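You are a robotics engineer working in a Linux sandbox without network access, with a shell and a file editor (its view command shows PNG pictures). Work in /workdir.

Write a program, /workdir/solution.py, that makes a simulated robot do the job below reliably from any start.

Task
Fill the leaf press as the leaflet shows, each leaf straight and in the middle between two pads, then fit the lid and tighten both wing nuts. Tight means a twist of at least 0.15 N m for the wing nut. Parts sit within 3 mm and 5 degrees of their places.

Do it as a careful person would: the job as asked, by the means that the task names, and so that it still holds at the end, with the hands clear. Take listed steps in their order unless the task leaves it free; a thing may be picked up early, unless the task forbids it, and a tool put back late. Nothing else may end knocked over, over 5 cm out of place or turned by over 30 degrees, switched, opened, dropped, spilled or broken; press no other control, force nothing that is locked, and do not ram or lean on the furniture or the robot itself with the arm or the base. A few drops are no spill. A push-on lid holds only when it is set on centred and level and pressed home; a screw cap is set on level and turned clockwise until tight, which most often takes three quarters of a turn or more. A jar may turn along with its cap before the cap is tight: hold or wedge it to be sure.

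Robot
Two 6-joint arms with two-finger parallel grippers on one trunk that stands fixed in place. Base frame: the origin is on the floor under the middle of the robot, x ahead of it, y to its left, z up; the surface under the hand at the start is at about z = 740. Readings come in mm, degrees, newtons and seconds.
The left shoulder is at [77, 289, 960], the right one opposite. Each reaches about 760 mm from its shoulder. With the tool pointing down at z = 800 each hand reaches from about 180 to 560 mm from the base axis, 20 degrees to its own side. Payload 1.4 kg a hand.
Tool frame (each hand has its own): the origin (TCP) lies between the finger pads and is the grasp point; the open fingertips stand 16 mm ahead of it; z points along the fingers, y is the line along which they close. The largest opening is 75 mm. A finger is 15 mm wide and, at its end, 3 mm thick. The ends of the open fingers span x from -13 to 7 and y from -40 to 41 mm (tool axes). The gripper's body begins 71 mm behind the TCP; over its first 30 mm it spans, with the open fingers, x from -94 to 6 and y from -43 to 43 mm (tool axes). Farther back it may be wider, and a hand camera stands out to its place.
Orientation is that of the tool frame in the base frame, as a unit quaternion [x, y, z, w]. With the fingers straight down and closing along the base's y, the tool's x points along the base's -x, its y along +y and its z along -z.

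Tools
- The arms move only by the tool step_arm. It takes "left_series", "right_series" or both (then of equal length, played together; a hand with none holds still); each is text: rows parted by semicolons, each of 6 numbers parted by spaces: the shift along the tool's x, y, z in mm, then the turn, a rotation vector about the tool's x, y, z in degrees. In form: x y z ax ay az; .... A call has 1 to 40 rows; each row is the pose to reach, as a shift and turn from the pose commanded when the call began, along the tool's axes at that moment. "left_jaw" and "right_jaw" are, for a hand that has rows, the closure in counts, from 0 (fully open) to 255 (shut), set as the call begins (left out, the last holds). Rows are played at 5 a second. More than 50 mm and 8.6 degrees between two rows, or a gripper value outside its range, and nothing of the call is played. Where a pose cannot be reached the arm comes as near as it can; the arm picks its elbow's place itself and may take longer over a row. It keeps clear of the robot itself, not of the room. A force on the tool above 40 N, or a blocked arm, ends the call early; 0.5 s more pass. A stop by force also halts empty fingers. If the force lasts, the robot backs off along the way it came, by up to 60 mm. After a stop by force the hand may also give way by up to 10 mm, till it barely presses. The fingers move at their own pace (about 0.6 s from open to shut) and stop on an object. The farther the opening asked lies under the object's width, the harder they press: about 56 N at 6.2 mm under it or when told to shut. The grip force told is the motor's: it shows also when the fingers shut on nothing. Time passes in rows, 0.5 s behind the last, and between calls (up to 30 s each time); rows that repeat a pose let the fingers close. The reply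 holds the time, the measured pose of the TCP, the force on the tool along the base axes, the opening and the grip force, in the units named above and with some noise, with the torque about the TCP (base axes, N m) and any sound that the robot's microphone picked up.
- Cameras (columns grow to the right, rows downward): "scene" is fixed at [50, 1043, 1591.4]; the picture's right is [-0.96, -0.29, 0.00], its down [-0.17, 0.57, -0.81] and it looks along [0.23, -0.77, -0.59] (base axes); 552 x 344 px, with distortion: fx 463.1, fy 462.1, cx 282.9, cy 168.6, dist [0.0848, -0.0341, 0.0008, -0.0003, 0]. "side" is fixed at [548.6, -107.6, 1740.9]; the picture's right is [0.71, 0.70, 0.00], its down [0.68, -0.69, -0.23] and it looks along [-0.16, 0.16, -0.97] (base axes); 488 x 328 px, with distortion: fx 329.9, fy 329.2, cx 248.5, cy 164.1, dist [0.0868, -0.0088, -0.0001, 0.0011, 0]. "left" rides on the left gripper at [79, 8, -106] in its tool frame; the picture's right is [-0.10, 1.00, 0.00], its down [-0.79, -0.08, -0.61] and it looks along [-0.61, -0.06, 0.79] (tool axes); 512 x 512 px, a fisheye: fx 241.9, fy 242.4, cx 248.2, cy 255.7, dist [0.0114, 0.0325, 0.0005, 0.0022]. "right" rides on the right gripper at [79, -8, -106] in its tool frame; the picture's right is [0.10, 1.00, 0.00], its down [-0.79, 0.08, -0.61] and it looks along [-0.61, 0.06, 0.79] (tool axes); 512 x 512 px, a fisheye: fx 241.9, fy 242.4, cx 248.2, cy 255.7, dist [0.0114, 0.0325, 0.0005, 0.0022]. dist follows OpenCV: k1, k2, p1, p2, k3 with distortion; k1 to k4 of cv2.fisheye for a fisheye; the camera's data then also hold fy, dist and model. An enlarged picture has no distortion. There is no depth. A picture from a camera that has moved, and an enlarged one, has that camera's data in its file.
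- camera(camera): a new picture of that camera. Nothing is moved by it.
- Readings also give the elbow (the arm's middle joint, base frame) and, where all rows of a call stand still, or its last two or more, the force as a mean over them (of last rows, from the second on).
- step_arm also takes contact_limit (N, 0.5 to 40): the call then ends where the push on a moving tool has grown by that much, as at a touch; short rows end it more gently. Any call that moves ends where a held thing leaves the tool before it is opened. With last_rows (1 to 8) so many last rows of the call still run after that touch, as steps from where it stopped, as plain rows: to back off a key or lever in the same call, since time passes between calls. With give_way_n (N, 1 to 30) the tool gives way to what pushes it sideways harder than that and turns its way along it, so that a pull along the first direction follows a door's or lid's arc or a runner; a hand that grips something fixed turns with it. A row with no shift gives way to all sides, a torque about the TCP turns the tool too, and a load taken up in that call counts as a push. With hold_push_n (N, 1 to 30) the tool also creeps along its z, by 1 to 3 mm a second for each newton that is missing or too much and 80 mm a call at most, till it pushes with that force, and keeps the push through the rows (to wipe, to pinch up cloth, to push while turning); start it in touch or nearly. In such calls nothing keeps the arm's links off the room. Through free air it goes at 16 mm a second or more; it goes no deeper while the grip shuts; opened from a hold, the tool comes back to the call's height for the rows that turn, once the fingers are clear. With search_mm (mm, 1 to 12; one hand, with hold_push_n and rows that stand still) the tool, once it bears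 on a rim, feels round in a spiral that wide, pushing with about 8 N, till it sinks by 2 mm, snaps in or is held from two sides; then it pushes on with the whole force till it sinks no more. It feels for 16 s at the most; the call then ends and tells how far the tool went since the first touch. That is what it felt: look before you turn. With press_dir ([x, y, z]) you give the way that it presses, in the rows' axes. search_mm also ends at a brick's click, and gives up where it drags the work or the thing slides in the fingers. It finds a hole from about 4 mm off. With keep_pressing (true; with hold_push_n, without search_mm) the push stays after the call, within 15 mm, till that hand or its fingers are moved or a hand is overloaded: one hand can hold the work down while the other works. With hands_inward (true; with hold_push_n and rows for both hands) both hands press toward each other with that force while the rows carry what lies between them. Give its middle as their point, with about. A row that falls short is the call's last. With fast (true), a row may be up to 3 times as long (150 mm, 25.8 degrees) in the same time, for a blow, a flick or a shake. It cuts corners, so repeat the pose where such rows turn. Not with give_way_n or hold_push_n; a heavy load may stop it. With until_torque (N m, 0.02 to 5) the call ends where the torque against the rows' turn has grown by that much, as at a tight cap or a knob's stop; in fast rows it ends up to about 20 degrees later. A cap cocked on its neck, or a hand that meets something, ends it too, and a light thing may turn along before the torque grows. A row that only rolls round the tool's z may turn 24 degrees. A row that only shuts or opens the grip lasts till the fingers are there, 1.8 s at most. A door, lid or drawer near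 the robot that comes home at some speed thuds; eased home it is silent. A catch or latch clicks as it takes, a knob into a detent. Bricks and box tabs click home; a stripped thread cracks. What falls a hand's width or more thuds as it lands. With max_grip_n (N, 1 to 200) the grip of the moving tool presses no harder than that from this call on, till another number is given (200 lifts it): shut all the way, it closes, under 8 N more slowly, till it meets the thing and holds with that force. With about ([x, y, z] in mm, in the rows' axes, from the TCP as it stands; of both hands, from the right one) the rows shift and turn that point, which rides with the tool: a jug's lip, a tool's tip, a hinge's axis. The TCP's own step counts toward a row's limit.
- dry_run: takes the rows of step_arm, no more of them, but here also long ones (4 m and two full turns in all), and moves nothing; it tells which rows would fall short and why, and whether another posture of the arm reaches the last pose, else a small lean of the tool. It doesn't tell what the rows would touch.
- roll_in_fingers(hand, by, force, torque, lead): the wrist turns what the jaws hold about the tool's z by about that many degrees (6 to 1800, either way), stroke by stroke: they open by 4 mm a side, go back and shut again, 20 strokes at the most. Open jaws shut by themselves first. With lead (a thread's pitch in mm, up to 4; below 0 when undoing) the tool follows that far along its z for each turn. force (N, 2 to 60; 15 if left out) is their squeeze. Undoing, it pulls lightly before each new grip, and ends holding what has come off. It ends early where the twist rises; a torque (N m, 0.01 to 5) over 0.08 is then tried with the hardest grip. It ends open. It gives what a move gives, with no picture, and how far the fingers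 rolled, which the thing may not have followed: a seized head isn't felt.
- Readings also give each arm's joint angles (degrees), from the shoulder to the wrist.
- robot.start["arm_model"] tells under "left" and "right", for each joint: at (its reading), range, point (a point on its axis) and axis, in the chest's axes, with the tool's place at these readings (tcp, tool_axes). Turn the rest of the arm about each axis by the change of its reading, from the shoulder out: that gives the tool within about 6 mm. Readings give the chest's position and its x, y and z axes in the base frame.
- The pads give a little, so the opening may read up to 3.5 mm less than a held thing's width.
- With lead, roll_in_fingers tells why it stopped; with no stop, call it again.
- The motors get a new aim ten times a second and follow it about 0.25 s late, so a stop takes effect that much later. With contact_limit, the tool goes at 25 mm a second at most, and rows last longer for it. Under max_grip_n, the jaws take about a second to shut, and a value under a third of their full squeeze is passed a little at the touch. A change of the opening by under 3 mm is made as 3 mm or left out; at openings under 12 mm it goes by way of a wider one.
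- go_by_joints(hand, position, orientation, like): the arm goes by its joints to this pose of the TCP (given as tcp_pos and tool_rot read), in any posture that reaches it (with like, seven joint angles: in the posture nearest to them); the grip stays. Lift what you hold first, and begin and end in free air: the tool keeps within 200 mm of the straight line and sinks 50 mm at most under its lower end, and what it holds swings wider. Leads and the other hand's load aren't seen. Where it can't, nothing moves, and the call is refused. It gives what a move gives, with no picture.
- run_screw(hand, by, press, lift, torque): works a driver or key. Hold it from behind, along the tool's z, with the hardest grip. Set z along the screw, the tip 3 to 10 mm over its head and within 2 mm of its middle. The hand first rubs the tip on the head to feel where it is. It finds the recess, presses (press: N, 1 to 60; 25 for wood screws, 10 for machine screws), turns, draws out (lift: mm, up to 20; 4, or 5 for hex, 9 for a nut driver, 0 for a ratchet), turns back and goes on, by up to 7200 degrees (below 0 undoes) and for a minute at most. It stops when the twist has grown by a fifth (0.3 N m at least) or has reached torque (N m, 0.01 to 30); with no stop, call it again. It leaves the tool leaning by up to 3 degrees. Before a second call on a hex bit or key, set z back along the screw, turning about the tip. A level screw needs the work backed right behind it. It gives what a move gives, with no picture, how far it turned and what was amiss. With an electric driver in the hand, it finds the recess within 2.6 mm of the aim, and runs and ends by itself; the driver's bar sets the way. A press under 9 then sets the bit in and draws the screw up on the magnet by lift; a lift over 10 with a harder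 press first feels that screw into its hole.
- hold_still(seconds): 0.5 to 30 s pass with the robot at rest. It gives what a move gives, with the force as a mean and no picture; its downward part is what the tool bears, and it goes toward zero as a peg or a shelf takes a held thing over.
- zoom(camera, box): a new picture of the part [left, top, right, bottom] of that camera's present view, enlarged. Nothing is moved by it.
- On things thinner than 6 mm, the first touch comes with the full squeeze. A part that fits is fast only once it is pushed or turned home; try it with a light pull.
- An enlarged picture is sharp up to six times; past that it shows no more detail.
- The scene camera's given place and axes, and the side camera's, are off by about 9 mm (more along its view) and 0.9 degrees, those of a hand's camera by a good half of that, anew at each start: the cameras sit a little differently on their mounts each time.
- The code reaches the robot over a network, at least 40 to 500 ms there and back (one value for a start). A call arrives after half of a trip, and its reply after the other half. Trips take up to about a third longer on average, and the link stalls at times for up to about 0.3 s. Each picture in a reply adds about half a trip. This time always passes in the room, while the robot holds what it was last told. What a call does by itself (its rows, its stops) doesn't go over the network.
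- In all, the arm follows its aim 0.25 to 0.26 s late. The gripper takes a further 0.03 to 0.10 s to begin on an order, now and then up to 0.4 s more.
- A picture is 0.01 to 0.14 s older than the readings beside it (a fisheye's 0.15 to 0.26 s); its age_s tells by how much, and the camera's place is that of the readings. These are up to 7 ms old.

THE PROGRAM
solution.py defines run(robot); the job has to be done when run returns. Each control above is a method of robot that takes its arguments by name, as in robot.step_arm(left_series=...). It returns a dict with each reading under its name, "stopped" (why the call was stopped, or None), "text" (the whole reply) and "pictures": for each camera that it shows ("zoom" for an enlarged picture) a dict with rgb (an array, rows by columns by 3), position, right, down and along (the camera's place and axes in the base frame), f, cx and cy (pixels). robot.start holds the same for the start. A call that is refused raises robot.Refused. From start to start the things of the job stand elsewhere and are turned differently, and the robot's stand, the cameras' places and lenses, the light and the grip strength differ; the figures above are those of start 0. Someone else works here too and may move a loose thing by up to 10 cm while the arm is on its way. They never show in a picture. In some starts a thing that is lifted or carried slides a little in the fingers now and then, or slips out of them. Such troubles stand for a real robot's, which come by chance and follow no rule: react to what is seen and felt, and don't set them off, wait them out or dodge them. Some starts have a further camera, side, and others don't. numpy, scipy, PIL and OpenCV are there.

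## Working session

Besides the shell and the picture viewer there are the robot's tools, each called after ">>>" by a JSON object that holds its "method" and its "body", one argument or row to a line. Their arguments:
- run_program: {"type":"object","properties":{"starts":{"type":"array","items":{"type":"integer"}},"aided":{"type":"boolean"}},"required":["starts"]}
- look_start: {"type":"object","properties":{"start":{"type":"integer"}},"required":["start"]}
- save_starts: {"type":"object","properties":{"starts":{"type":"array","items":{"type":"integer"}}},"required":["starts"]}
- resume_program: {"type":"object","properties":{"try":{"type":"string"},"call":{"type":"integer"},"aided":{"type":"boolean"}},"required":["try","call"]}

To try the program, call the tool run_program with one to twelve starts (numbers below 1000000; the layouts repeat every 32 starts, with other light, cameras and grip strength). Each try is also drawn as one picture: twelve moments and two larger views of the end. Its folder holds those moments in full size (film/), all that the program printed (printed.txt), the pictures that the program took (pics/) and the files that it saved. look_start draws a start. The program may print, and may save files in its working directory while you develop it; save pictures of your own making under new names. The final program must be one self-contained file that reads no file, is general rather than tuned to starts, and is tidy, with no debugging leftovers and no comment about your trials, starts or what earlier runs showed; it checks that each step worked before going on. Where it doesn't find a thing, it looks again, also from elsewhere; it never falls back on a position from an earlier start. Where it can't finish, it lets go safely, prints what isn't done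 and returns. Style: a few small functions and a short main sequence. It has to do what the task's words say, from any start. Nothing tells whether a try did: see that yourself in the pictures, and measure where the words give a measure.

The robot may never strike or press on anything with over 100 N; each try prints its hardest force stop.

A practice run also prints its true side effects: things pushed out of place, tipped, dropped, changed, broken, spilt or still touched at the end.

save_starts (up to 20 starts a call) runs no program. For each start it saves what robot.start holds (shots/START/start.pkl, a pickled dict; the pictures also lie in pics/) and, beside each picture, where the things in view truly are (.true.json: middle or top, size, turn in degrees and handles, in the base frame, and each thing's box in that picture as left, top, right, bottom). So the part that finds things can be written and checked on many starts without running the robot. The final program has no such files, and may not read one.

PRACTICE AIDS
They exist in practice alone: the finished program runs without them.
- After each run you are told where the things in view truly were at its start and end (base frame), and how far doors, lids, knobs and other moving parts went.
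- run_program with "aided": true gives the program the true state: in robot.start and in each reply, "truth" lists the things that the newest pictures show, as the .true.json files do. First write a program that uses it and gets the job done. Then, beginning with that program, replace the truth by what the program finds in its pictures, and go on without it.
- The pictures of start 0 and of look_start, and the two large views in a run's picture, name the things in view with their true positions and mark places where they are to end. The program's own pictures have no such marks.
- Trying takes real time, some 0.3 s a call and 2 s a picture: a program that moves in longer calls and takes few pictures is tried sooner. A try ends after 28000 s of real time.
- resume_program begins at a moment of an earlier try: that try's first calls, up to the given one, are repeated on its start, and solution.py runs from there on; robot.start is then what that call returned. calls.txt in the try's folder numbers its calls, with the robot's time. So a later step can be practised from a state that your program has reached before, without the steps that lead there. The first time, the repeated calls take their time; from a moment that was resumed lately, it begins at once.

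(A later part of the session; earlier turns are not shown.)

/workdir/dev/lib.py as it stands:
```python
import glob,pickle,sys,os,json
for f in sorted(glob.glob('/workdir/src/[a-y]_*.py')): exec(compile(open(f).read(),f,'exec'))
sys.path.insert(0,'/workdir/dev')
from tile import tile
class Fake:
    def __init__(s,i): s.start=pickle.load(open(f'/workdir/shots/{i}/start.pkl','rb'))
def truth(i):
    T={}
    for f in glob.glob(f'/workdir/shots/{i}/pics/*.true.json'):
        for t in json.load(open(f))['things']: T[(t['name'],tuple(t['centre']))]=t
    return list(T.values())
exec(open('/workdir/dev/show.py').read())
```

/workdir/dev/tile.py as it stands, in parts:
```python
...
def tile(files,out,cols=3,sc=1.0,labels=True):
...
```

View /workdir/start0/pics/000_side.png

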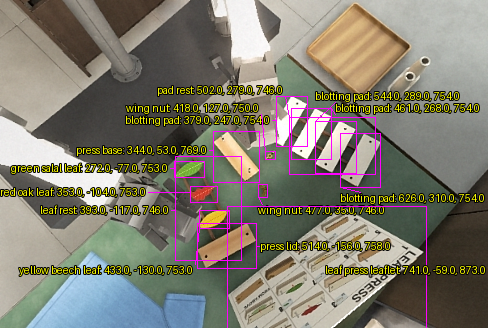

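```bash
cd /workdir && cat dev/exp2.py dev/show.py dev/tile.py dev/t_fing.py dev/summ.py; python3 - <<'E'
import pickle
L=pickle.load(open('runs/005_start0/log.pkl','rb'))
for i,d in enumerate(L): print(i,d['tag'],d['side'],d['width'],None if d['zoom'] is None else round(d['zoom']['f']))
E
python3 dev/summ.py
```

```text
def run(robot):
    L=Arm(robot,'left'); R=Arm(robot,'right'); log=[]; steps=[]
    th=robot.start['truth']
    def shot(A,tag,c,half,wide=False):
        p=robot.camera(camera=A.side)['pictures'][A.side]
        P=[np.array(c)+np.array([i,j,k])*half for i in(-1,1) for j in(-1,1) for k in (-1,1)]
        uv=project(p,P); box=[int(x) for x in np.clip(np.r_[uv.min(0),uv.max(0)],0,512)]
        z=robot.zoom(camera=A.side,box=box)['pictures']['zoom']
        log.append(dict(tag=tag,side=A.side,q=A.q(),read=A.read(),cmd=A.cmd,pic=p,zoom=z,width=A.last[A.side+'_gripper_width']))
        print(tag,A.err(),z['f'])
    def rows(A,Ts,**kw):
        rs=[]
        for T in Ts:
            D=inv(A.cmd)@T; rs.append(np.r_[D[:3,3],np.degrees(logr(D[:3,:3]))])
        A.last=robot.step_arm(**{A.side+'_series':';'.join(' '.join('%.3f'%x for x in r) for r in rs)},**kw); A.cmd=Ts[-1]
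    L.move(pose([300,330,930],down(0)))
    for n in('green salal leaf','red oak leaf','yellow beech leaf'):
        t=[t for t in th if t['name']==n][0]; c=np.array(t['centre'])
        R.move(pose(c+[0,0,50],down(t['yaw']+180)),hold=2); shot(R,n,c,[30,55,1])
        R.move(pose(c+[40,0,40],down(t['yaw']+90)),hold=2); shot(R,n,c,[30,55,1])
    c=np.array([514,-156,758]); R.move(pose(c+[0,0,60],down(72)),hold=2); shot(R,'lid',c,[50,90,6])
    R.move(pose(c+[-10,0,50],down(-18,15)),hold=2); shot(R,'lid',c,[50,90,6])
    c=np.array([344,53,760])
    for d,y,t in [((0,0,80),40,0),((0,0,80),0,10),((0,0,70),80,20),((-30,30,70),50,30)]:
        R.move(pose(c+d,down(y,t)),hold=2); shot(R,'base',c,[95,48,25])
    R.move(pose([300,-130,900],down(0)))
    R.move(pose([400,-330,830],down(0)))
    for jaw in(0,65,120,200,240,255,0):
        R.move(R.cmd,jaw=jaw,hold=5); shot(R,'fingers',R.cmd[:3,3],[20,50,20]); print(R.last['right_gripper_width'])
    R.move(pose([300,-330,930],down(0)))
    c=np.array([379,247,754]); L.move(pose(c+[0,0,60],down(-76)),hold=2); shot(L,'pad',c,[50,90,3])
    L.move(pose(c+[0,0,50],down(14,10)),hold=2); shot(L,'pad',c,[50,90,3])
    c=np.array([418,127,750])
    L.move(pose(c+[0,0,100],down(0)),hold=2)
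    for d,y,t in [((0,0,40),0,0),((70,0,50),0,0),((0,0,40),-45,10),((0,0,45),-90,0),((0,0,45),0,35)]:
        L.move(pose(c+d,down(y,t)),hold=2); shot(L,'nut_up',c,[24,24,12])
    c=np.array([477,35,746])
    L.move(pose(c+[0,0,100],down(0,15)),hold=2)
    for d,y,t in [((0,0,70),-25,10),((0,0,45),-70,15),((0,0,45),-110,0),((0,0,45),60,0)]:
        L.move(pose(c+d,down(y,t)),hold=2); shot(L,'nut_side',c,[24,24,12])
    L.move(pose([344,100,900],down(0)),hold=2)
    T=pose([344,53,830],down(-7)); L.move(T,hold=2)
    rs=np.random.RandomState(0)
    for mode in range(4):
        for k in range(8):
            T1=T@pose(rs.randn(3)*2,rotv(rs.randn(3)*.01)); q=L.kin.ik(T1,L.q())[0]
            if mode==0: rows(L,[T1,T1])
            if mode==1: rows(L,[T1]+[L.kin.fk(q+np.radians(a*(-1)**i)) for i,a in enumerate(np.linspace(.8,.1,10))]+[T1,T1])
            if mode==2: rows(L,[T1]+[L.kin.fk(q+np.radians(a*(-1)**i)) for i,a in enumerate(np.linspace(.6,.1,8)) for _ in(0,1)]+[T1,T1])
            if mode==3: rows(L,[L.kin.fk(q+np.radians(a)) for a in (-1,-1,-.7,-.4,-.2,0,0)])
            dq=np.degrees(L.kin.ik(L.read(),q)[0]-q); print(mode,L.err(),np.round(dq,2))
            if mode>0: shot(L,('rep',mode),[344,53,765],[90,40,25])
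    pickle.dump(log,open('log.pkl','wb'))
def show(view,shape,f,im=None,sc=1):
    if im is None:
        im=cv2.resize(np.ascontiguousarray(view.lens['rgb'][:,:,::-1]),None,fx=sc,fy=sc,interpolation=cv2.INTER_CUBIC)
        e=cv2.resize(view.blind,None,fx=sc,fy=sc); im[cv2.morphologyEx(e,cv2.MORPH_GRADIENT,np.ones((2,2)))>0]=(255,128,0)
    P,uv,n,k=outline(view,shape,f.pose)
    m=f.matched if len(f.matched)==len(uv) else np.ones(len(uv),bool)
    for u,ok in zip(uv,m): cv2.circle(im,tuple(int(x) for x in np.round(((u+.5)*sc-.5)*16)),12,(255,0,255) if ok else (0,0,255),-1,cv2.LINE_AA,4)
    if len(uv): cv2.putText(im,'%.2f'%f.score,tuple(int(x) for x in uv.mean(0)*sc),0,.5,(255,0,0),1)
    return im
import sys, cv2, numpy as np
def tile(files,out,cols=3,sc=1.0,labels=True):
    ims=[]
    for f in files:
        im=cv2.imread(f) if isinstance(f,str) else f
        if sc!=1: im=cv2.resize(im,None,fx=sc,fy=sc,interpolation=cv2.INTER_CUBIC if sc>1 else cv2.INTER_AREA)
        if isinstance(f,str) and labels: cv2.putText(im,f.split('/')[-1][:-4],(4,16),0,0.5,(0,255,255),1)
        ims.append(im)
    h=max(i.shape[0] for i in ims); w=max(i.shape[1] for i in ims)
    cols=min(cols,len(ims))
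    rows=(len(ims)+cols-1)//cols
    M=np.zeros((rows*h,cols*w,3),np.uint8)
    for k,im in enumerate(ims):
        M[k//cols*h:k//cols*h+im.shape[0],k%cols*w:k%cols*w+im.shape[1]]=im
    cv2.imwrite(out,M)
if __name__=='__main__':
    tile(sys.argv[4:],sys.argv[1],int(sys.argv[2]),float(sys.argv[3]))
from lib import *
import time
out=[];ims=[]
for i in range(32):
  for side in('left','right'):
    a=Arm(Fake(i),side); v=View(a.robot.start['pictures'][side],a.mount)
    sh=Shape('finger',loops=[finger_outline(a.width,s) for s in(-1,1)])
    best=max((fit(v,sh,shift(x,y,z),[6,6,6,.3,.3,.3],reach=6) for x,z in((0,0),(4,3),(-4,-3)) for y in(-4,4)),key=lambda f:f.score)
    out.append(np.r_[to_six(best.pose),best.score,a.sign])
    if i<6: ims.append(show(v,sh,best,sc=2)[380:620,300:720])
out=np.array(out); np.set_printoptions(suppress=True,linewidth=150)
g=out[out[:,6]>.6]
print(len(g),np.round(g.mean(0),2),np.round(np.median(g,0),2),np.round(g.std(0),2))
for s in(1,-1): print(np.round(g[g[:,7]==s].mean(0),2))
print(np.round(out[:4],1))
tile(ims,'view/a.png',4)
import pickle, json, glob, numpy as np
for i in range(32):
    s=pickle.load(open(f'shots/{i}/start.pkl','rb'))
    T={}
    for f in glob.glob(f'shots/{i}/pics/*.true.json'):
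        for t in json.load(open(f))['things']:
            T[(t['name'],tuple(t['centre']))]=t
    print('==',i,list(s['pictures']),s['left_tcp_pos'],s['right_tcp_pos'],s['chest position'], np.round(s['pictures']['scene']['position']))
    print('   '+'; '.join(f"{k[0].replace('blotting ','').replace('press ','')} {int(k[1][0])},{int(k[1][1])},{int(k[1][2])} y{t.get('yaw')}"+(f" T{t.get('tilt')}" if t.get('tilt') else '')+(f" {t['size']}" if i<0 else '') for k,t in sorted(T.items())))
0 green salal leaf right 74.9 755
1 green salal leaf right 74.9 539
2 red oak leaf right 74.9 748
3 red oak leaf right 74.9 549
4 yellow beech leaf right 74.9 751
5 yellow beech leaf right 74.9 554
6 lid right 74.9 411
7 lid right 74.9 364
8 base right 74.9 361
9 base right 74.9 400
10 base right 74.9 291
11 base right 74.9 177
12 fingers right 74.9 532
13 fingers right 56.0 532
14 fingers right 39.9 527
15 fingers right 16.1 529
16 fingers right 3.8 529
17 fingers right 0.0 529
18 fingers right 74.9 529
19 pad left 74.9 451
20 pad left 74.9 356
21 nut_up left 74.9 1412
22 nut_up left 74.9 935
23 nut_up left 74.9 1102
24 nut_up left 74.9 1477
25 nut_up left 74.9 1224
26 nut_side left 74.9 1252
27 nut_side left 74.9 1274
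28 nut_side left 74.9 1230
29 nut_side left 74.9 1244
30 ('rep', 1) left 74.5 211
31 ('rep', 1) left 74.5 210
32 ('rep', 1) left 74.5 211
33 ('rep', 1) left 74.5 211
34 ('rep', 1) left 74.5 210
35 ('rep', 1) left 74.5 210
36 ('rep', 1) left 74.5 209
37 ('rep', 1) left 74.5 210
38 ('rep', 2) left 74.5 211
39 ('rep', 2) left 74.5 210
40 ('rep', 2) left 74.9 209
41 ('rep', 2) left 74.5 211
42 ('rep', 2) left 74.5 210
43 ('rep', 2) left 74.5 210
44 ('rep', 2) left 74.5 211
45 ('rep', 2) left 74.5 211
46 ('rep', 3) left 74.9 212
47 ('rep', 3) left 74.9 214
48 ('rep', 3) left 74.9 215
49 ('rep', 3) left 74.9 214
50 ('rep', 3) left 74.9 215
51 ('rep', 3) left 74.9 215
52 ('rep', 3) left 74.9 216
53 ('rep', 3) left 74.9 215
== 0 ['scene', 'right', 'left', 'side'] [319.8, 98.9, 978.5] [343.0, -194.2, 958.1] [0.0, -0.0, 960.1] [  50. 1043. 1591.]
   pad 379,247,754 y-76.0; pad 461,268,754 y-76.0; pad 544,289,754 y-76.0; pad 626,310,754 y-76.0; green salal leaf 272,-77,753 y-108.0; leaf leaflet 741,-59,873 y-99.0; leaf rest 393,-117,746 y-108.0; pad rest 502,279,746 y-76.0; base 344,53,769 y-7.0; lid 514,-156,758 y-108.0; red oak leaf 353,-104,753 y-108.0; wing nut 418,127,750 y-93.0; wing nut 477,35,746 y-25.0 T116; yellow beech leaf 433,-130,753 y-108.0
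== 1 ['scene', 'right', 'left', 'side'] [252.5, 479.0, 957.4] [303.7, -138.6, 958.7] [-0.0, 0.1, 960.1] [ 664.  667. 1551.]
   pad 283,421,754 y-94.0; pad 368,415,754 y-94.0; pad 453,409,754 y-94.0; pad 538,403,754 y-94.0; blue t-shirt 498,-469,742 yNone; green salal leaf 272,-73,753 y-91.0; leaf rest 399,-76,746 y-91.0; oak tray 375,690,751 y-90.0; pad rest 410,412,746 y-94.0; base 381,120,769 y149.0; lid 526,-78,758 y-91.0; red oak leaf 357,-75,753 y-91.0; twin vase 557,700,789 y-90.0; wing nut 452,228,746 y162.0 T116; wing nut 567,253,750 y-86.0; yellow beech leaf 442,-77,753 y-91.0
== 2 ['scene', 'right', 'left', 'side'] [300.9, 393.1, 956.5] [340.0, -280.0, 958.8] [0.0, -0.1, 959.7] [ 726.  963. 1663.]
   pad 365,236,754 y-85.0; pad 449,244,754 y-85.0; pad 534,252,754 y-85.0; pad 619,260,754 y-85.0; blue t-shirt 498,-619,742 yNone; green salal leaf 298,-196,753 y-103.0; leaf rest 423,-225,746 y-103.0; oak tray 375,540,751 y-90.0; pad rest 492,248,746 y-85.0; base 387,-18,769 y107.0; lid 547,-253,758 y-103.0; red oak leaf 381,-215,753 y-103.0; twin vase 557,550,789 y-90.0; wing nut 556,-32,750 y-70.0; wing nut 566,43,746 y126.0 T116; yellow beech leaf 464,-234,753 y-103.0
== 3 ['scene', 'right', 'left', 'side'] [238.5, 493.4, 982.1] [281.7, -430.8, 957.1] [-0.0, 0.0, 960.1] [ 629.  679. 1550.]
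   pad 352,374,754 y-96.0; pad 437,366,754 y-96.0; pad 522,358,754 y-96.0; pad 606,349,754 y-96.0; blue t-shirt 548,-469,742 yNone; green salal leaf 336,33,753 y-102.0; oak tray 425,690,751 y-90.0; pad rest 479,362,746 y-96.0; base 447,158,769 y-157.0; lid 561,-43,758 y123.0 T6; red oak leaf 420,16,753 y-102.0; wing nut 564,158,750 y-58.0; wing nut 610,221,750 y-121.0; yellow beech leaf 503,-1,753 y-102.0 T2
== 4 ['scene', 'right', 'left', 'side'] [295.8, 403.5, 954.5] [331.9, -213.2, 993.2] [-0.2, 0.3, 959.9] [ 629.  744. 1438.]
   pad 376,194,754 y-86.0; pad 461,199,754 y-86.0; pad 545,205,754 y-86.0; pad 630,210,754 y-86.0; green salal leaf 375,-207,753 y-90.0; leaf rest 503,-207,746 y-90.0; oak tray 425,540,751 y-90.0; pad rest 503,202,746 y-86.0; base 470,-49,769 y-144.0; lid 630,-208,758 y-90.0; red oak leaf 460,-207,753 y-90.0; twin vase 607,550,789 y-90.0; wing nut 504,72,750 y-89.0; wing nut 628,-50,750 y-59.0; yellow beech leaf 545,-208,753 y-90.0
== 5 ['scene', 'right', 'left', 'side'] [356.6, 168.8, 958.6] [251.0, -105.3, 1016.6] [-0.2, 0.0, 959.9] [ -72. 1118. 1534.]
   pad 337,418,754 y-94.0; pad 422,412,754 y-94.0; pad 507,406,754 y-94.0; pad 591,400,754 y-94.0; green salal leaf 368,-82,753 y-78.0; leaf leaflet 779,253,873 y-97.0; leaf rest 493,-56,746 y-78.0; pad rest 464,409,746 y-94.0; base 437,189,769 y-1.0; lid 607,-68,757 y107.0 T8; red oak leaf 451,-65,753 y-78.0; wing nut 506,90,750 y-100.0; wing nut 618,239,746 y159.0 T116; yellow beech leaf 534,-47,753 y-78.0
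== 6 ['scene', 'right', 'left', 'side'] [338.0, 206.0, 958.3] [257.6, -87.6, 999.5] [-0.2, 0.1, 959.9] [ 776.  685. 1465.]
   pad 330,339,754 y-87.0; pad 414,344,754 y-87.0; pad 499,349,754 y-87.0; pad 584,354,754 y-87.0; green salal leaf 334,-69,753 y-92.0; leaf rest 461,-73,746 y-92.0; pad rest 457,347,746 y-87.0; base 400,161,769 y-55.0; lid 599,-36,757 y80.0 T7; red oak leaf 419,-72,753 y-92.0; wing nut 536,138,746 y84.0 T116; wing nut 597,88,750 y-82.0; yellow beech leaf 504,-75,753 y-92.0
== 7 ['scene', 'right', 'left', 'side'] [260.0, 462.2, 999.7] [297.7, -149.4, 1020.2] [-0.1, -0.0, 960.0] [ 568.  820. 1436.]
   pad 356,342,754 y-86.0; pad 440,348,754 y-86.0; pad 525,354,754 y-86.0; pad 610,360,754 y-86.0; green salal leaf 360,-113,753 y-91.0; leaf rest 487,-115,746 y-91.0; oak tray 425,640,751 y-90.0; pad rest 483,351,746 y-86.0; base 363,153,769 y63.0; lid 615,-118,758 y-91.0; red oak leaf 445,-115,753 y-91.0; wing nut 489,179,746 y-72.0 T116; wing nut 596,179,750 y-103.0; yellow beech leaf 530,-116,753 y-91.0
== 8 ['scene', 'right', 'left', 'side'] [277.5, 438.0, 955.6] [335.5, -207.2, 958.3] [0.2, 0.1, 960.2] [ 530.  706. 1519.]
   pad 409,308,754 y-91.0; pad 494,306,754 y-91.0; pad 579,305,754 y-91.0; pad 664,304,754 y-91.0; green salal leaf 382,-198,753 y-79.0; leaf rest 507,-172,746 y-79.0; oak tray 475,590,751 y-90.0; pad rest 536,306,746 y-91.0; base 447,99,769 y-32.0; lid 662,-93,754 y119.0 T18; red oak leaf 465,-181,753 y-79.0; wing nut 578,48,746 y-67.0 T116; wing nut 660,39,750 y-124.0; yellow beech leaf 548,-164,753 y-79.0
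== 9 ['scene', 'right', 'left', 'side'] [328.1, 260.5, 956.7] [324.4, -79.1, 958.3] [-0.0, 0.1, 959.8] [  63.  896. 1330.]
   pad 219,402,754 y-86.0; pad 304,407,754 y-86.0; pad 389,413,754 y-86.0; pad 474,418,754 y-86.0; green salal leaf 220,-36,753 y-89.0; leaf leaflet 693,196,873 y-94.0; leaf rest 348,-33,746 y-89.0; pad rest 347,410,746 y-86.0; base 373,223,769 y144.0; lid 468,16,756 y-102.0 T7; red oak leaf 305,-34,753 y-89.0; wing nut 521,236,750 y-108.0; wing nut 523,139,750 y-71.0; yellow beech leaf 390,-32,753 y-89.0
== 10 ['scene', 'right', 'left', 'side'] [279.5, 434.3, 981.3] [332.3, -212.4, 958.6] [0.0, -0.0, 960.0] [ 731.  589. 1539.]
   pad 298,308,754 y-92.0; pad 383,305,754 y-92.0; pad 468,303,754 y-92.0; pad 553,301,754 y-92.0; blue t-shirt 498,-569,742 yNone; green salal leaf 283,-134,753 y-82.0; leaf rest 409,-117,746 y-82.0; oak tray 375,590,751 y-90.0; pad rest 425,304,746 y-92.0; base 306,40,769 y106.0; lid 555,-132,758 y-77.0 T8; red oak leaf 367,-123,753 y-82.0; twin vase 557,600,789 y-90.0; wing nut 462,102,750 y-86.0; wing nut 563,61,746 y-174.0 T116; yellow beech leaf 452,-112,753 y-82.0
== 11 ['scene', 'right', 'left', 'side'] [259.9, 469.1, 1001.3] [262.6, -77.5, 999.6] [-0.2, 0.1, 960.1] [ 544.  800. 1450.]
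   pad 275,368,754 y-94.0; pad 360,361,754 y-94.0; pad 445,355,754 y-94.0; pad 530,349,754 y-94.0; green salal leaf 275,-110,753 y-84.0; leaf rest 401,-97,746 y-84.0; oak tray 375,640,751 y-90.0; pad rest 403,358,746 y-94.0; base 368,188,769 y175.0; lid 528,-84,758 y-84.0; red oak leaf 359,-102,753 y-84.0; twin vase 557,650,789 y-90.0; wing nut 501,78,746 y77.0 T116; wing nut 532,200,746 y-105.0 T116; yellow beech leaf 444,-93,753 y-84.0
== 12 ['scene', 'right', 'left', 'side'] [274.3, 442.2, 956.6] [354.7, -171.5, 958.4] [0.0, 0.0, 960.0] [ 747.  724. 1433.]
   pad 305,320,754 y-88.0; pad 390,322,754 y-88.0; pad 475,325,754 y-88.0; pad 560,327,754 y-88.0; blue t-shirt 498,-519,742 yNone; green salal leaf 304,-94,753 y-101.0; leaf rest 429,-118,746 y-101.0; oak tray 375,640,751 y-90.0; pad rest 432,324,746 y-88.0; base 378,108,769 y-46.0; lid 542,-118,759 y-26.0 T1; red oak leaf 388,-110,753 y-101.0; twin vase 557,650,789 y-90.0; wing nut 497,94,750 y-111.0; wing nut 526,-22,746 y158.0 T116; yellow beech leaf 471,-126,753 y-101.0 T1
== 13 ['scene', 'right', 'left', 'side'] [233.4, 491.6, 1026.2] [316.7, -105.5, 958.4] [-0.1, -0.2, 960.1] [ 566.  791. 1458.]
   pad 395,377,754 y-85.0; pad 480,384,754 y-85.0; pad 565,390,754 y-85.0; pad 649,397,754 y-85.0; green salal leaf 325,-19,753 y-90.0; leaf rest 452,-18,746 y-90.0; oak tray 425,690,751 y-90.0; pad rest 522,387,746 y-85.0; base 389,152,769 y-31.0; lid 561,20,757 y-3.0 T21; red oak leaf 410,-18,753 y-90.0; wing nut 488,260,750 y-59.0; wing nut 606,249,750 y-94.0; yellow beech leaf 495,-15,764 y-89.0 T21
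== 14 ['scene', 'right', 'left', 'side'] [324.1, 77.0, 959.3] [352.5, -176.9, 958.0] [0.1, 0.1, 960.1] [-154.  920. 1622.]
   pad 341,306,754 y-94.0; pad 426,300,754 y-94.0; pad 511,294,754 y-94.0; pad 596,288,754 y-94.0; green salal leaf 330,-85,753 y-117.0; leaf leaflet 764,-42,873 y-89.0; leaf rest 443,-143,746 y-117.0; pad rest 469,297,746 y-94.0; base 414,61,769 y145.0; lid 556,-202,758 y-117.0; red oak leaf 405,-124,753 y-117.0; wing nut 616,102,750 y-71.0; wing nut 625,17,750 y-105.0; yellow beech leaf 480,-163,753 y-117.0
== 15 ['scene', 'right', 'left', 'side'] [325.3, 219.0, 995.6] [260.3, -85.1, 1014.2] [-0.0, 0.2, 960.0] [  65.  813. 1348.]
   pad 292,334,754 y-89.0; pad 377,336,754 y-89.0; pad 462,338,754 y-89.0; pad 547,339,754 y-89.0; green salal leaf 270,-56,753 y-78.0; leaf leaflet 724,183,873 y-89.0; leaf rest 395,-29,746 y-78.0; pad rest 420,337,746 y-89.0; base 390,187,769 y-4.0; lid 512,-34,758 y-101.0; red oak leaf 353,-38,753 y-78.0; wing nut 497,130,750 y-84.0; wing nut 542,162,750 y-81.0; yellow beech leaf 437,-20,753 y-78.0
== 16 ['scene', 'right', 'left', 'side'] [283.6, 431.5, 1003.8] [286.3, -171.1, 1025.5] [0.1, -0.1, 959.9] [ 646. -622. 1910.]
   pad 358,266,754 y-92.0; pad 443,263,754 y-92.0; pad 528,260,754 y-92.0; pad 613,257,754 y-92.0; green salal leaf 312,-157,753 y-89.0; leaf rest 440,-154,746 y-89.0; oak tray 425,540,751 y-90.0; pad rest 485,261,746 y-92.0; base 486,24,769 y86.0; lid 592,-177,758 y-86.0; red oak leaf 397,-155,753 y-89.0; twin vase 607,550,789 y-90.0; wing nut 563,122,746 y-86.0 T116; wing nut 605,100,750 y-85.0; yellow beech leaf 482,-153,753 y-89.0
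== 17 ['scene', 'right', 'left', 'side'] [301.3, 145.5, 980.6] [352.5, -178.1, 958.2] [-0.0, 0.1, 959.9] [ 865. -238. 1593.]
   pad 412,336,754 y-83.0; pad 496,346,754 y-83.0; pad 581,356,754 y-83.0; pad 665,365,754 y-83.0; green salal leaf 380,-136,753 y-77.0; leaf rest 505,-107,746 y-77.0; pad rest 538,351,746 y-83.0; base 491,176,769 y9.0; lid 621,-45,758 y127.0 T8; red oak leaf 463,-117,753 y-77.0; wing nut 528,99,750 y-82.0; wing nut 647,143,746 y-22.0 T116; yellow beech leaf 546,-97,753 y-77.0
== 18 ['scene', 'right', 'left', 'side'] [314.3, 114.2, 958.5] [302.3, -141.1, 1011.9] [-0.2, 0.1, 960.1] [ -28. 1024. 1591.]
   pad 300,212,754 y-72.0; pad 381,239,754 y-72.0; pad 462,266,754 y-72.0; pad 542,293,754 y-72.0; green salal leaf 277,-92,753 y-97.0; leaf leaflet 713,-19,873 y-88.0; leaf rest 403,-107,746 y-97.0; pad rest 421,252,746 y-72.0; base 402,14,769 y-179.0; lid 530,-123,758 y-97.0; red oak leaf 361,-102,753 y-97.0; wing nut 519,111,750 y-87.0; wing nut 578,116,750 y-95.0; yellow beech leaf 445,-113,753 y-97.0
== 19 ['scene', 'right', 'left', 'side'] [341.9, 199.7, 958.6] [356.5, -169.7, 958.4] [0.2, 0.2, 959.8] [ 841. -102. 1533.]
   pad 228,391,754 y-86.0; pad 313,397,754 y-86.0; pad 397,404,754 y-86.0; pad 482,410,754 y-86.0; blue t-shirt 448,-469,742 yNone; green salal leaf 223,-43,753 y-92.0; leaf leaflet 687,198,873 y-79.0; leaf rest 351,-48,746 y-92.0; pad rest 355,400,746 y-86.0; base 342,132,769 y97.0; lid 463,-88,757 y77.0 T8; red oak leaf 308,-47,753 y-92.0; wing nut 450,87,750 y-94.0; wing nut 478,209,750 y-83.0; yellow beech leaf 393,-50,753 y-92.0
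== 20 ['scene', 'right', 'left', 'side'] [305.2, 132.4, 999.3] [313.9, -111.6, 958.4] [-0.1, -0.0, 960.1] [ 113.  781. 1455.]
   pad 273,357,754 y-83.0; pad 358,367,754 y-83.0; pad 442,376,754 y-83.0; pad 527,386,754 y-83.0; green salal leaf 286,-56,753 y-93.0; leaf rest 413,-64,746 y-93.0; pad rest 400,371,746 y-83.0; base 344,140,769 y-168.0; lid 541,-72,758 y-93.0; red oak leaf 371,-61,753 y-93.0; wing nut 545,156,746 y-4.0 T116; wing nut 553,245,746 y-114.0 T116; yellow beech leaf 456,-66,753 y-93.0
== 21 ['scene', 'right', 'left', 'side'] [312.0, 121.1, 958.2] [308.9, -124.0, 978.7] [0.0, 0.1, 960.0] [ 726.  488. 1571.]
   pad 222,331,754 y-82.0; pad 307,343,754 y-82.0; pad 391,355,754 y-82.0; pad 475,367,754 y-82.0; green salal leaf 228,-131,753 y-83.0; leaf leaflet 684,172,873 y-88.0; leaf rest 355,-115,746 y-83.0; pad rest 349,349,746 y-82.0; base 310,99,769 y20.0; lid 481,-99,758 y-83.0; red oak leaf 313,-120,753 y-83.0; wing nut 477,129,746 y101.0 T116; wing nut 485,223,746 y21.0 T116; yellow beech leaf 397,-110,753 y-83.0
== 22 ['scene', 'right', 'left', 'side'] [310.8, 120.5, 958.4] [302.9, -141.0, 959.0] [0.0, -0.0, 960.1] [  86. 1068. 1623.]
   pad 343,341,754 y-86.0; pad 428,346,754 y-86.0; pad 513,351,754 y-86.0; pad 598,357,754 y-86.0; green salal leaf 330,-89,753 y-94.0; leaf rest 457,-97,746 y-94.0; pad rest 471,349,746 y-86.0; base 475,155,769 y22.0; lid 584,-105,758 y-94.0; red oak leaf 415,-95,753 y-94.0; wing nut 494,14,750 y-66.0; wing nut 649,105,750 y-97.0; yellow beech leaf 500,-100,753 y-94.0
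== 23 ['scene', 'right', 'left', 'side'] [317.8, 99.2, 981.5] [287.7, -168.4, 1016.0] [-0.1, 0.0, 960.1] [ 295.  786. 1399.]
   pad 309,303,754 y-90.0; pad 394,304,754 y-90.0; pad 479,304,754 y-90.0; pad 564,304,754 y-90.0; green salal leaf 294,-97,753 y-96.0; leaf leaflet 740,45,873 y-97.0; leaf rest 421,-111,746 y-96.0; pad rest 437,304,746 y-90.0; base 389,118,769 y5.0; lid 548,-125,758 y-96.0; red oak leaf 379,-107,753 y-96.0; wing nut 501,183,750 y-69.0; wing nut 535,111,750 y-100.0; yellow beech leaf 463,-116,753 y-96.0
== 24 ['scene', 'right', 'left', 'side'] [243.7, 490.4, 997.3] [266.1, -63.2, 958.5] [0.1, 0.1, 960.0] [  97. -927. 2023.]
   pad 357,470,754 y-90.0; pad 442,470,754 y-90.0; pad 527,470,754 y-90.0; pad 612,471,754 y-90.0; green salal leaf 328,-38,753 y-82.0; leaf rest 454,-20,746 y-82.0; oak tray 425,740,751 y-90.0; pad rest 484,470,746 y-90.0; base 452,165,769 y-163.0; lid 581,-2,758 y-82.0; red oak leaf 412,-26,753 y-82.0; wing nut 495,281,746 y-60.0 T116; wing nut 591,142,750 y-53.0; yellow beech leaf 497,-14,753 y-82.0
== 25 ['scene', 'right', 'left', 'side'] [284.9, 428.7, 989.8] [351.6, -179.5, 958.4] [-0.1, 0.0, 960.0] [  -27. -1189.  1806.]
   pad 413,300,754 y-87.0; pad 498,304,754 y-87.0; pad 583,307,754 y-87.0; pad 668,311,754 y-87.0; green salal leaf 381,-212,753 y-71.0; leaf rest 501,-170,746 y-71.0; oak tray 475,590,751 y-90.0; pad rest 540,306,746 y-87.0; base 393,52,769 y-67.0; lid 621,-128,758 y-71.0; red oak leaf 461,-184,753 y-71.0; wing nut 552,52,746 y-33.0 T116; wing nut 671,206,746 y177.0 T116; yellow beech leaf 541,-156,753 y-71.0
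== 26 ['scene', 'right', 'left', 'side'] [295.7, 158.6, 1016.6] [303.3, -139.8, 980.7] [-0.1, 0.1, 959.9] [ 197.  753. 1495.]
   pad 320,340,754 y-89.0; pad 405,341,754 y-89.0; pad 490,343,754 y-89.0; pad 575,344,754 y-89.0; green salal leaf 380,-92,753 y-101.0; leaf rest 506,-116,746 y-101.0; pad rest 448,342,746 y-89.0; base 395,164,769 y-141.0; lid 635,-169,758 y-114.0; red oak leaf 464,-108,753 y-101.0; wing nut 524,154,746 y-131.0 T116; wing nut 612,93,746 y179.0 T116; yellow beech leaf 547,-124,753 y-101.0
== 27 ['scene', 'right', 'left', 'side'] [299.5, 148.1, 1019.7] [264.7, -63.3, 958.1] [-0.2, 0.0, 960.1] [  81.  751. 1511.]
   pad 328,393,754 y-87.0; pad 413,398,754 y-87.0; pad 498,403,754 y-87.0; pad 583,409,754 y-87.0; green salal leaf 266,-47,753 y-95.0; leaf rest 393,-58,746 y-95.0; pad rest 455,401,746 y-87.0; base 352,237,769 y157.0; lid 505,-43,759 y164.0 T1; red oak leaf 351,-54,753 y-95.0; wing nut 454,113,746 y-112.0 T116; wing nut 516,192,746 y136.0 T116; yellow beech leaf 436,-62,753 y-95.0 T1
== 28 ['scene', 'right', 'left', 'side'] [302.2, 140.1, 1009.4] [265.8, -459.3, 962.4] [0.1, -0.0, 960.0] [ -86. 1026. 1629.]
   pad 318,398,754 y-88.0; pad 403,401,754 y-88.0; pad 488,404,754 y-88.0; pad 573,406,754 y-88.0; blue t-shirt 548,-469,742 yNone; green salal leaf 334,-69,753 y-90.0; leaf rest 462,-68,746 y-90.0; pad rest 445,402,746 y-88.0; base 357,120,769 y61.0; lid 589,-67,758 y-90.0; red oak leaf 419,-69,753 y-90.0; wing nut 486,237,746 y-174.0 T116; wing nut 603,83,746 y-169.0 T116; yellow beech leaf 504,-68,753 y-90.0
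== 29 ['scene', 'right', 'left', 'side'] [283.7, 432.4, 957.6] [294.6, -155.9, 1022.2] [-0.1, -0.0, 960.1] [ 371.  750. 1495.]
   pad 384,314,754 y-93.0; pad 469,310,754 y-93.0; pad 554,306,754 y-93.0; pad 639,302,754 y-93.0; green salal leaf 376,-196,753 y-82.0; leaf rest 502,-177,746 y-82.0; oak tray 475,590,751 y-90.0; pad rest 512,308,746 y-93.0; base 404,21,769 y-107.0; lid 675,-109,752 y-47.0 T13; red oak leaf 460,-183,753 y-82.0; twin vase 657,600,789 y-90.0; wing nut 588,110,750 y-104.0; wing nut 695,176,746 y-15.0 T116; yellow beech leaf 544,-171,753 y-82.0
== 30 ['scene', 'right', 'left', 'side'] [289.1, 419.8, 956.1] [285.0, -174.4, 991.2] [-0.0, 0.1, 960.1] [ 399. -674. 1371.]
   pad 337,254,754 y-90.0; pad 422,253,754 y-90.0; pad 507,253,754 y-90.0; pad 592,252,754 y-90.0; green salal leaf 322,-194,753 y-79.0; leaf rest 447,-170,746 y-79.0; oak tray 425,540,751 y-90.0; pad rest 465,253,746 y-90.0; base 388,34,769 y-109.0; lid 572,-146,758 y-79.0; red oak leaf 406,-178,753 y-79.0; twin vase 607,550,789 y-90.0; wing nut 538,-8,746 y44.0 T116; wing nut 603,103,746 y156.0 T116; yellow beech leaf 489,-162,753 y-79.0
== 31 ['scene', 'right', 'left', 'side'] [289.7, 165.2, 979.3] [266.5, -61.5, 958.7] [-0.0, 0.1, 959.8] [ 127.  824. 1396.]
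   pad 280,348,754 y-85.0; pad 365,355,754 y-85.0; pad 449,363,754 y-85.0; pad 534,370,754 y-85.0; green salal leaf 303,-64,753 y-80.0; leaf rest 428,-42,746 y-80.0; pad rest 407,359,746 y-85.0; base 381,172,769 y131.0; lid 577,-13,758 y-93.0; red oak leaf 386,-49,753 y-80.0; wing nut 505,118,750 y-78.0; wing nut 588,141,750 y-103.0; yellow beech leaf 470,-35,753 y-80.0
```

View /workdir/shots/0/pics/000_left.png

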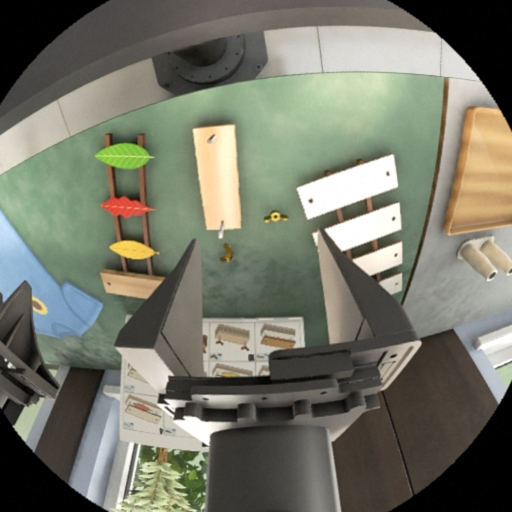

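```bash
cd /workdir && python3 - <<'E'
import sys; sys.path.insert(0,'dev')
from lib import *
L=pickle.load(open('runs/005_start0/log.pkl','rb'))
ims=[np.ascontiguousarray(L[i]['zoom']['rgb'][:,:,::-1]) for i in (0,2,4,1,3,5,6,19,20)]
tile(ims,'view/a.png',3,0.8)
print(L[0]['zoom'].keys(), L[0]['zoom']['rgb'].shape)
E
cat runs/005_start0/printed.txt | tail -70
```

```text
dict_keys(['position', 'right', 'down', 'along', 'f', 'cx', 'cy', 'age_s', 'rgb']) (512, 512, 3)
0.0
fingers [ 0.7   3.5  -2.   -0.23 -0.23  0.23] 528.9
74.9
pad [-2.3   2.9   1.1  -0.04  0.32  0.54] 451.3
pad [-1.   -0.8  -0.9   0.05  0.3  -0.5 ] 356.4
nut_up [ 3.8   1.9   2.3   0.23 -0.46  0.11] 1412.3
nut_up [-0.6  -0.2   2.2   0.34 -0.34  0.  ] 935.4
nut_up [-0.8   1.1  -2.2   0.29  0.32  0.16] 1101.9
nut_up [-0.1   0.2   1.2  -0.32 -0.    0.49] 1476.8
nut_up [-0.2   1.2  -2.    0.14  0.45 -0.44] 1224.4
nut_side [ 0.5  -0.2   1.1   0.03 -0.23  0.2 ] 1251.8
nut_side [-0.6   1.5  -2.6   0.27  0.25  0.26] 1274.1
nut_side [ 0.7  -0.5   1.9  -0.09 -0.07  0.37] 1230.4
nut_side [  -4.8     1.5    -3.5    -0.44    1.04 -122.26] 1244.1
0 [119.7  -29.92 -69.54   2.49  -4.62 -63.34] [  1.05  31.41 -42.44   8.25   3.97 -62.35]
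0 [118.02 -29.23 -70.71   2.63  -4.5  -62.97] [  0.64  29.35 -37.87   4.8    3.08 -62.47]
0 [117.38 -29.73 -69.71   2.63  -4.64 -63.8 ] [  1.11  29.41 -38.48   5.17   3.88 -62.79]
0 [116.53 -27.58 -75.31   2.92  -4.33 -63.83] [  0.91  30.05 -38.16   4.72   3.74 -63.04]
0 [120.66 -27.27 -69.91   2.27  -5.32 -63.09] [  0.39  28.21 -36.09   3.     3.67 -62.82]
0 [116.02 -30.59 -71.58   2.77  -4.02 -63.73] [  0.83  28.29 -35.48   2.53   2.84 -63.08]
0 [117.95 -31.59 -70.77   3.14  -4.27 -64.18] [  0.88  29.38 -37.48   4.23   2.77 -63.49]
0 [112.64 -32.96 -71.72   3.17  -2.94 -63.28] [  1.31  30.49 -39.64   6.48   2.58 -62.11]
1 [113.05 -28.78 -72.19   3.44  -3.46 -63.74] [  1.15  30.32 -39.35   6.38   3.32 -62.73]
('rep', 1) [113.05 -28.78 -72.19   3.44  -3.46 -63.74] 210.9
1 [116.04 -29.94 -70.57   2.79  -4.07 -63.52] [  0.81  29.59 -38.26   5.32   2.69 -62.86]
('rep', 1) [116.04 -29.94 -70.57   2.79  -4.07 -63.52] 209.8
1 [114.05 -28.92 -71.13   3.33  -3.91 -63.64] [  1.1   28.33 -35.81   3.14   3.7  -62.72]
('rep', 1) [114.05 -28.92 -71.13   3.33  -3.91 -63.64] 210.9
1 [112.75 -30.22 -72.31   3.17  -3.72 -63.59] [  1.48  30.03 -38.99   5.83   3.84 -62.22]
('rep', 1) [112.75 -30.22 -72.31   3.17  -3.72 -63.59] 210.9
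1 [117.56 -26.93 -69.4    3.08  -4.71 -63.54] [  0.36  27.76 -34.9    2.63   2.9  -63.4 ]
('rep', 1) [117.56 -26.93 -69.4    3.08  -4.71 -63.54] 209.8
1 [115.27 -29.54 -72.73   3.35  -3.75 -63.71] [  1.26  31.06 -40.7    7.     3.85 -62.56]
('rep', 1) [115.27 -29.54 -72.73   3.35  -3.75 -63.71] 210.3
1 [118.69 -33.43 -68.64   2.32  -3.92 -63.7 ] [  0.7   29.77 -38.91   5.59   1.96 -63.14]
('rep', 1) [118.69 -33.43 -68.64   2.32  -3.92 -63.7 ] 209.2
1 [115.1  -31.83 -70.98   2.79  -3.6  -63.51] [  1.3   31.06 -41.21   7.63   3.24 -62.3 ]
('rep', 1) [115.1  -31.83 -70.98   2.79  -3.6  -63.51] 209.8
2 [115.69 -32.95 -70.75   2.85  -3.64 -63.73] [  1.73  31.56 -42.44   7.97   4.2  -62.06]
('rep', 2) [115.69 -32.95 -70.75   2.85  -3.64 -63.73] 210.9
2 [113.04 -31.61 -73.65   2.96  -3.55 -63.65] [  1.38  31.64 -41.54   8.02   2.94 -62.38]
('rep', 2) [113.04 -31.61 -73.65   2.96  -3.55 -63.65] 210.3
2 [119.16 -33.51 -67.46   2.37  -4.42 -63.77] [  0.76  29.76 -39.23   6.11   2.2  -63.15]
('rep', 2) [119.16 -33.51 -67.46   2.37  -4.42 -63.77] 209.2
2 [114.87 -32.33 -68.91   2.75  -3.45 -63.81] [  1.34  30.38 -40.49   7.06   3.34 -62.57]
('rep', 2) [114.87 -32.33 -68.91   2.75  -3.45 -63.81] 210.9
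2 [116.02 -27.71 -70.3    3.19  -4.06 -63.55] [  0.68  29.96 -39.03   6.39   3.05 -63.01]
('rep', 2) [116.02 -27.71 -70.3    3.19  -4.06 -63.55] 210.3
2 [114.19 -33.36 -70.26   2.32  -3.17 -63.43] [  1.1   30.78 -40.69   7.41   2.08 -62.43]
('rep', 2) [114.19 -33.36 -70.26   2.32  -3.17 -63.43] 209.8
2 [113.25 -31.   -72.07   2.83  -3.47 -63.63] [  1.36  30.88 -40.67   7.22   3.4  -62.35]
('rep', 2) [113.25 -31.   -72.07   2.83  -3.47 -63.63] 211.4
2 [115.25 -29.33 -73.48   2.67  -4.28 -63.45] [  0.86  29.52 -37.53   4.55   3.11 -62.71]
('rep', 2) [115.25 -29.33 -73.48   2.67  -4.28 -63.45] 210.9
3 [114.9  -37.66 -73.53   0.29  -4.12 -63.89] [  0.67  30.31 -38.76   5.28  -0.08 -63.28]
('rep', 3) [114.9  -37.66 -73.53   0.29  -4.12 -63.89] 211.9
3 [109.95 -39.78 -73.09   0.52  -3.32 -63.65] [  1.51  30.08 -38.86   5.23   0.81 -62.18]
('rep', 3) [109.95 -39.78 -73.09   0.52  -3.32 -63.65] 214.2
3 [111.   -36.63 -73.39   0.63  -4.25 -63.7 ] [  0.97  28.44 -35.53   2.91   0.81 -62.8 ]
('rep', 3) [111.   -36.63 -73.39   0.63  -4.25 -63.7 ] 215.3
3 [ 1.1076e+02 -3.7710e+01 -7.4450e+01 -4.0000e-02 -3.7900e+00 -6.3640e+01] [  0.9   30.2  -38.57   5.31  -0.22 -62.77]
('rep', 3) [ 1.1076e+02 -3.7710e+01 -7.4450e+01 -4.0000e-02 -3.7900e+00 -6.3640e+01] 213.6
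3 [111.18 -39.02 -69.86   0.48  -3.95 -63.47] [  1.51  30.07 -39.85   6.31   1.43 -62.  ]
('rep', 3) [111.18 -39.02 -69.86   0.48  -3.95 -63.47] 214.8
3 [106.28 -40.3  -73.31   0.49  -2.83 -63.51] [  1.67  30.24 -39.21   5.96   0.54 -61.87]
('rep', 3) [106.28 -40.3  -73.31   0.49  -2.83 -63.51] 215.3
3 [106.63 -36.48 -71.89   0.66  -3.92 -63.79] [  1.51  27.47 -34.4    2.01   1.5  -62.36]
('rep', 3) [106.63 -36.48 -71.89   0.66  -3.92 -63.79] 216.4
3 [106.   -38.83 -74.08   0.27  -3.42 -63.42] [  1.39  30.39 -39.19   6.52  -0.1  -62.06]
('rep', 3) [106.   -38.83 -74.08   0.27  -3.42 -63.42] 214.8
```

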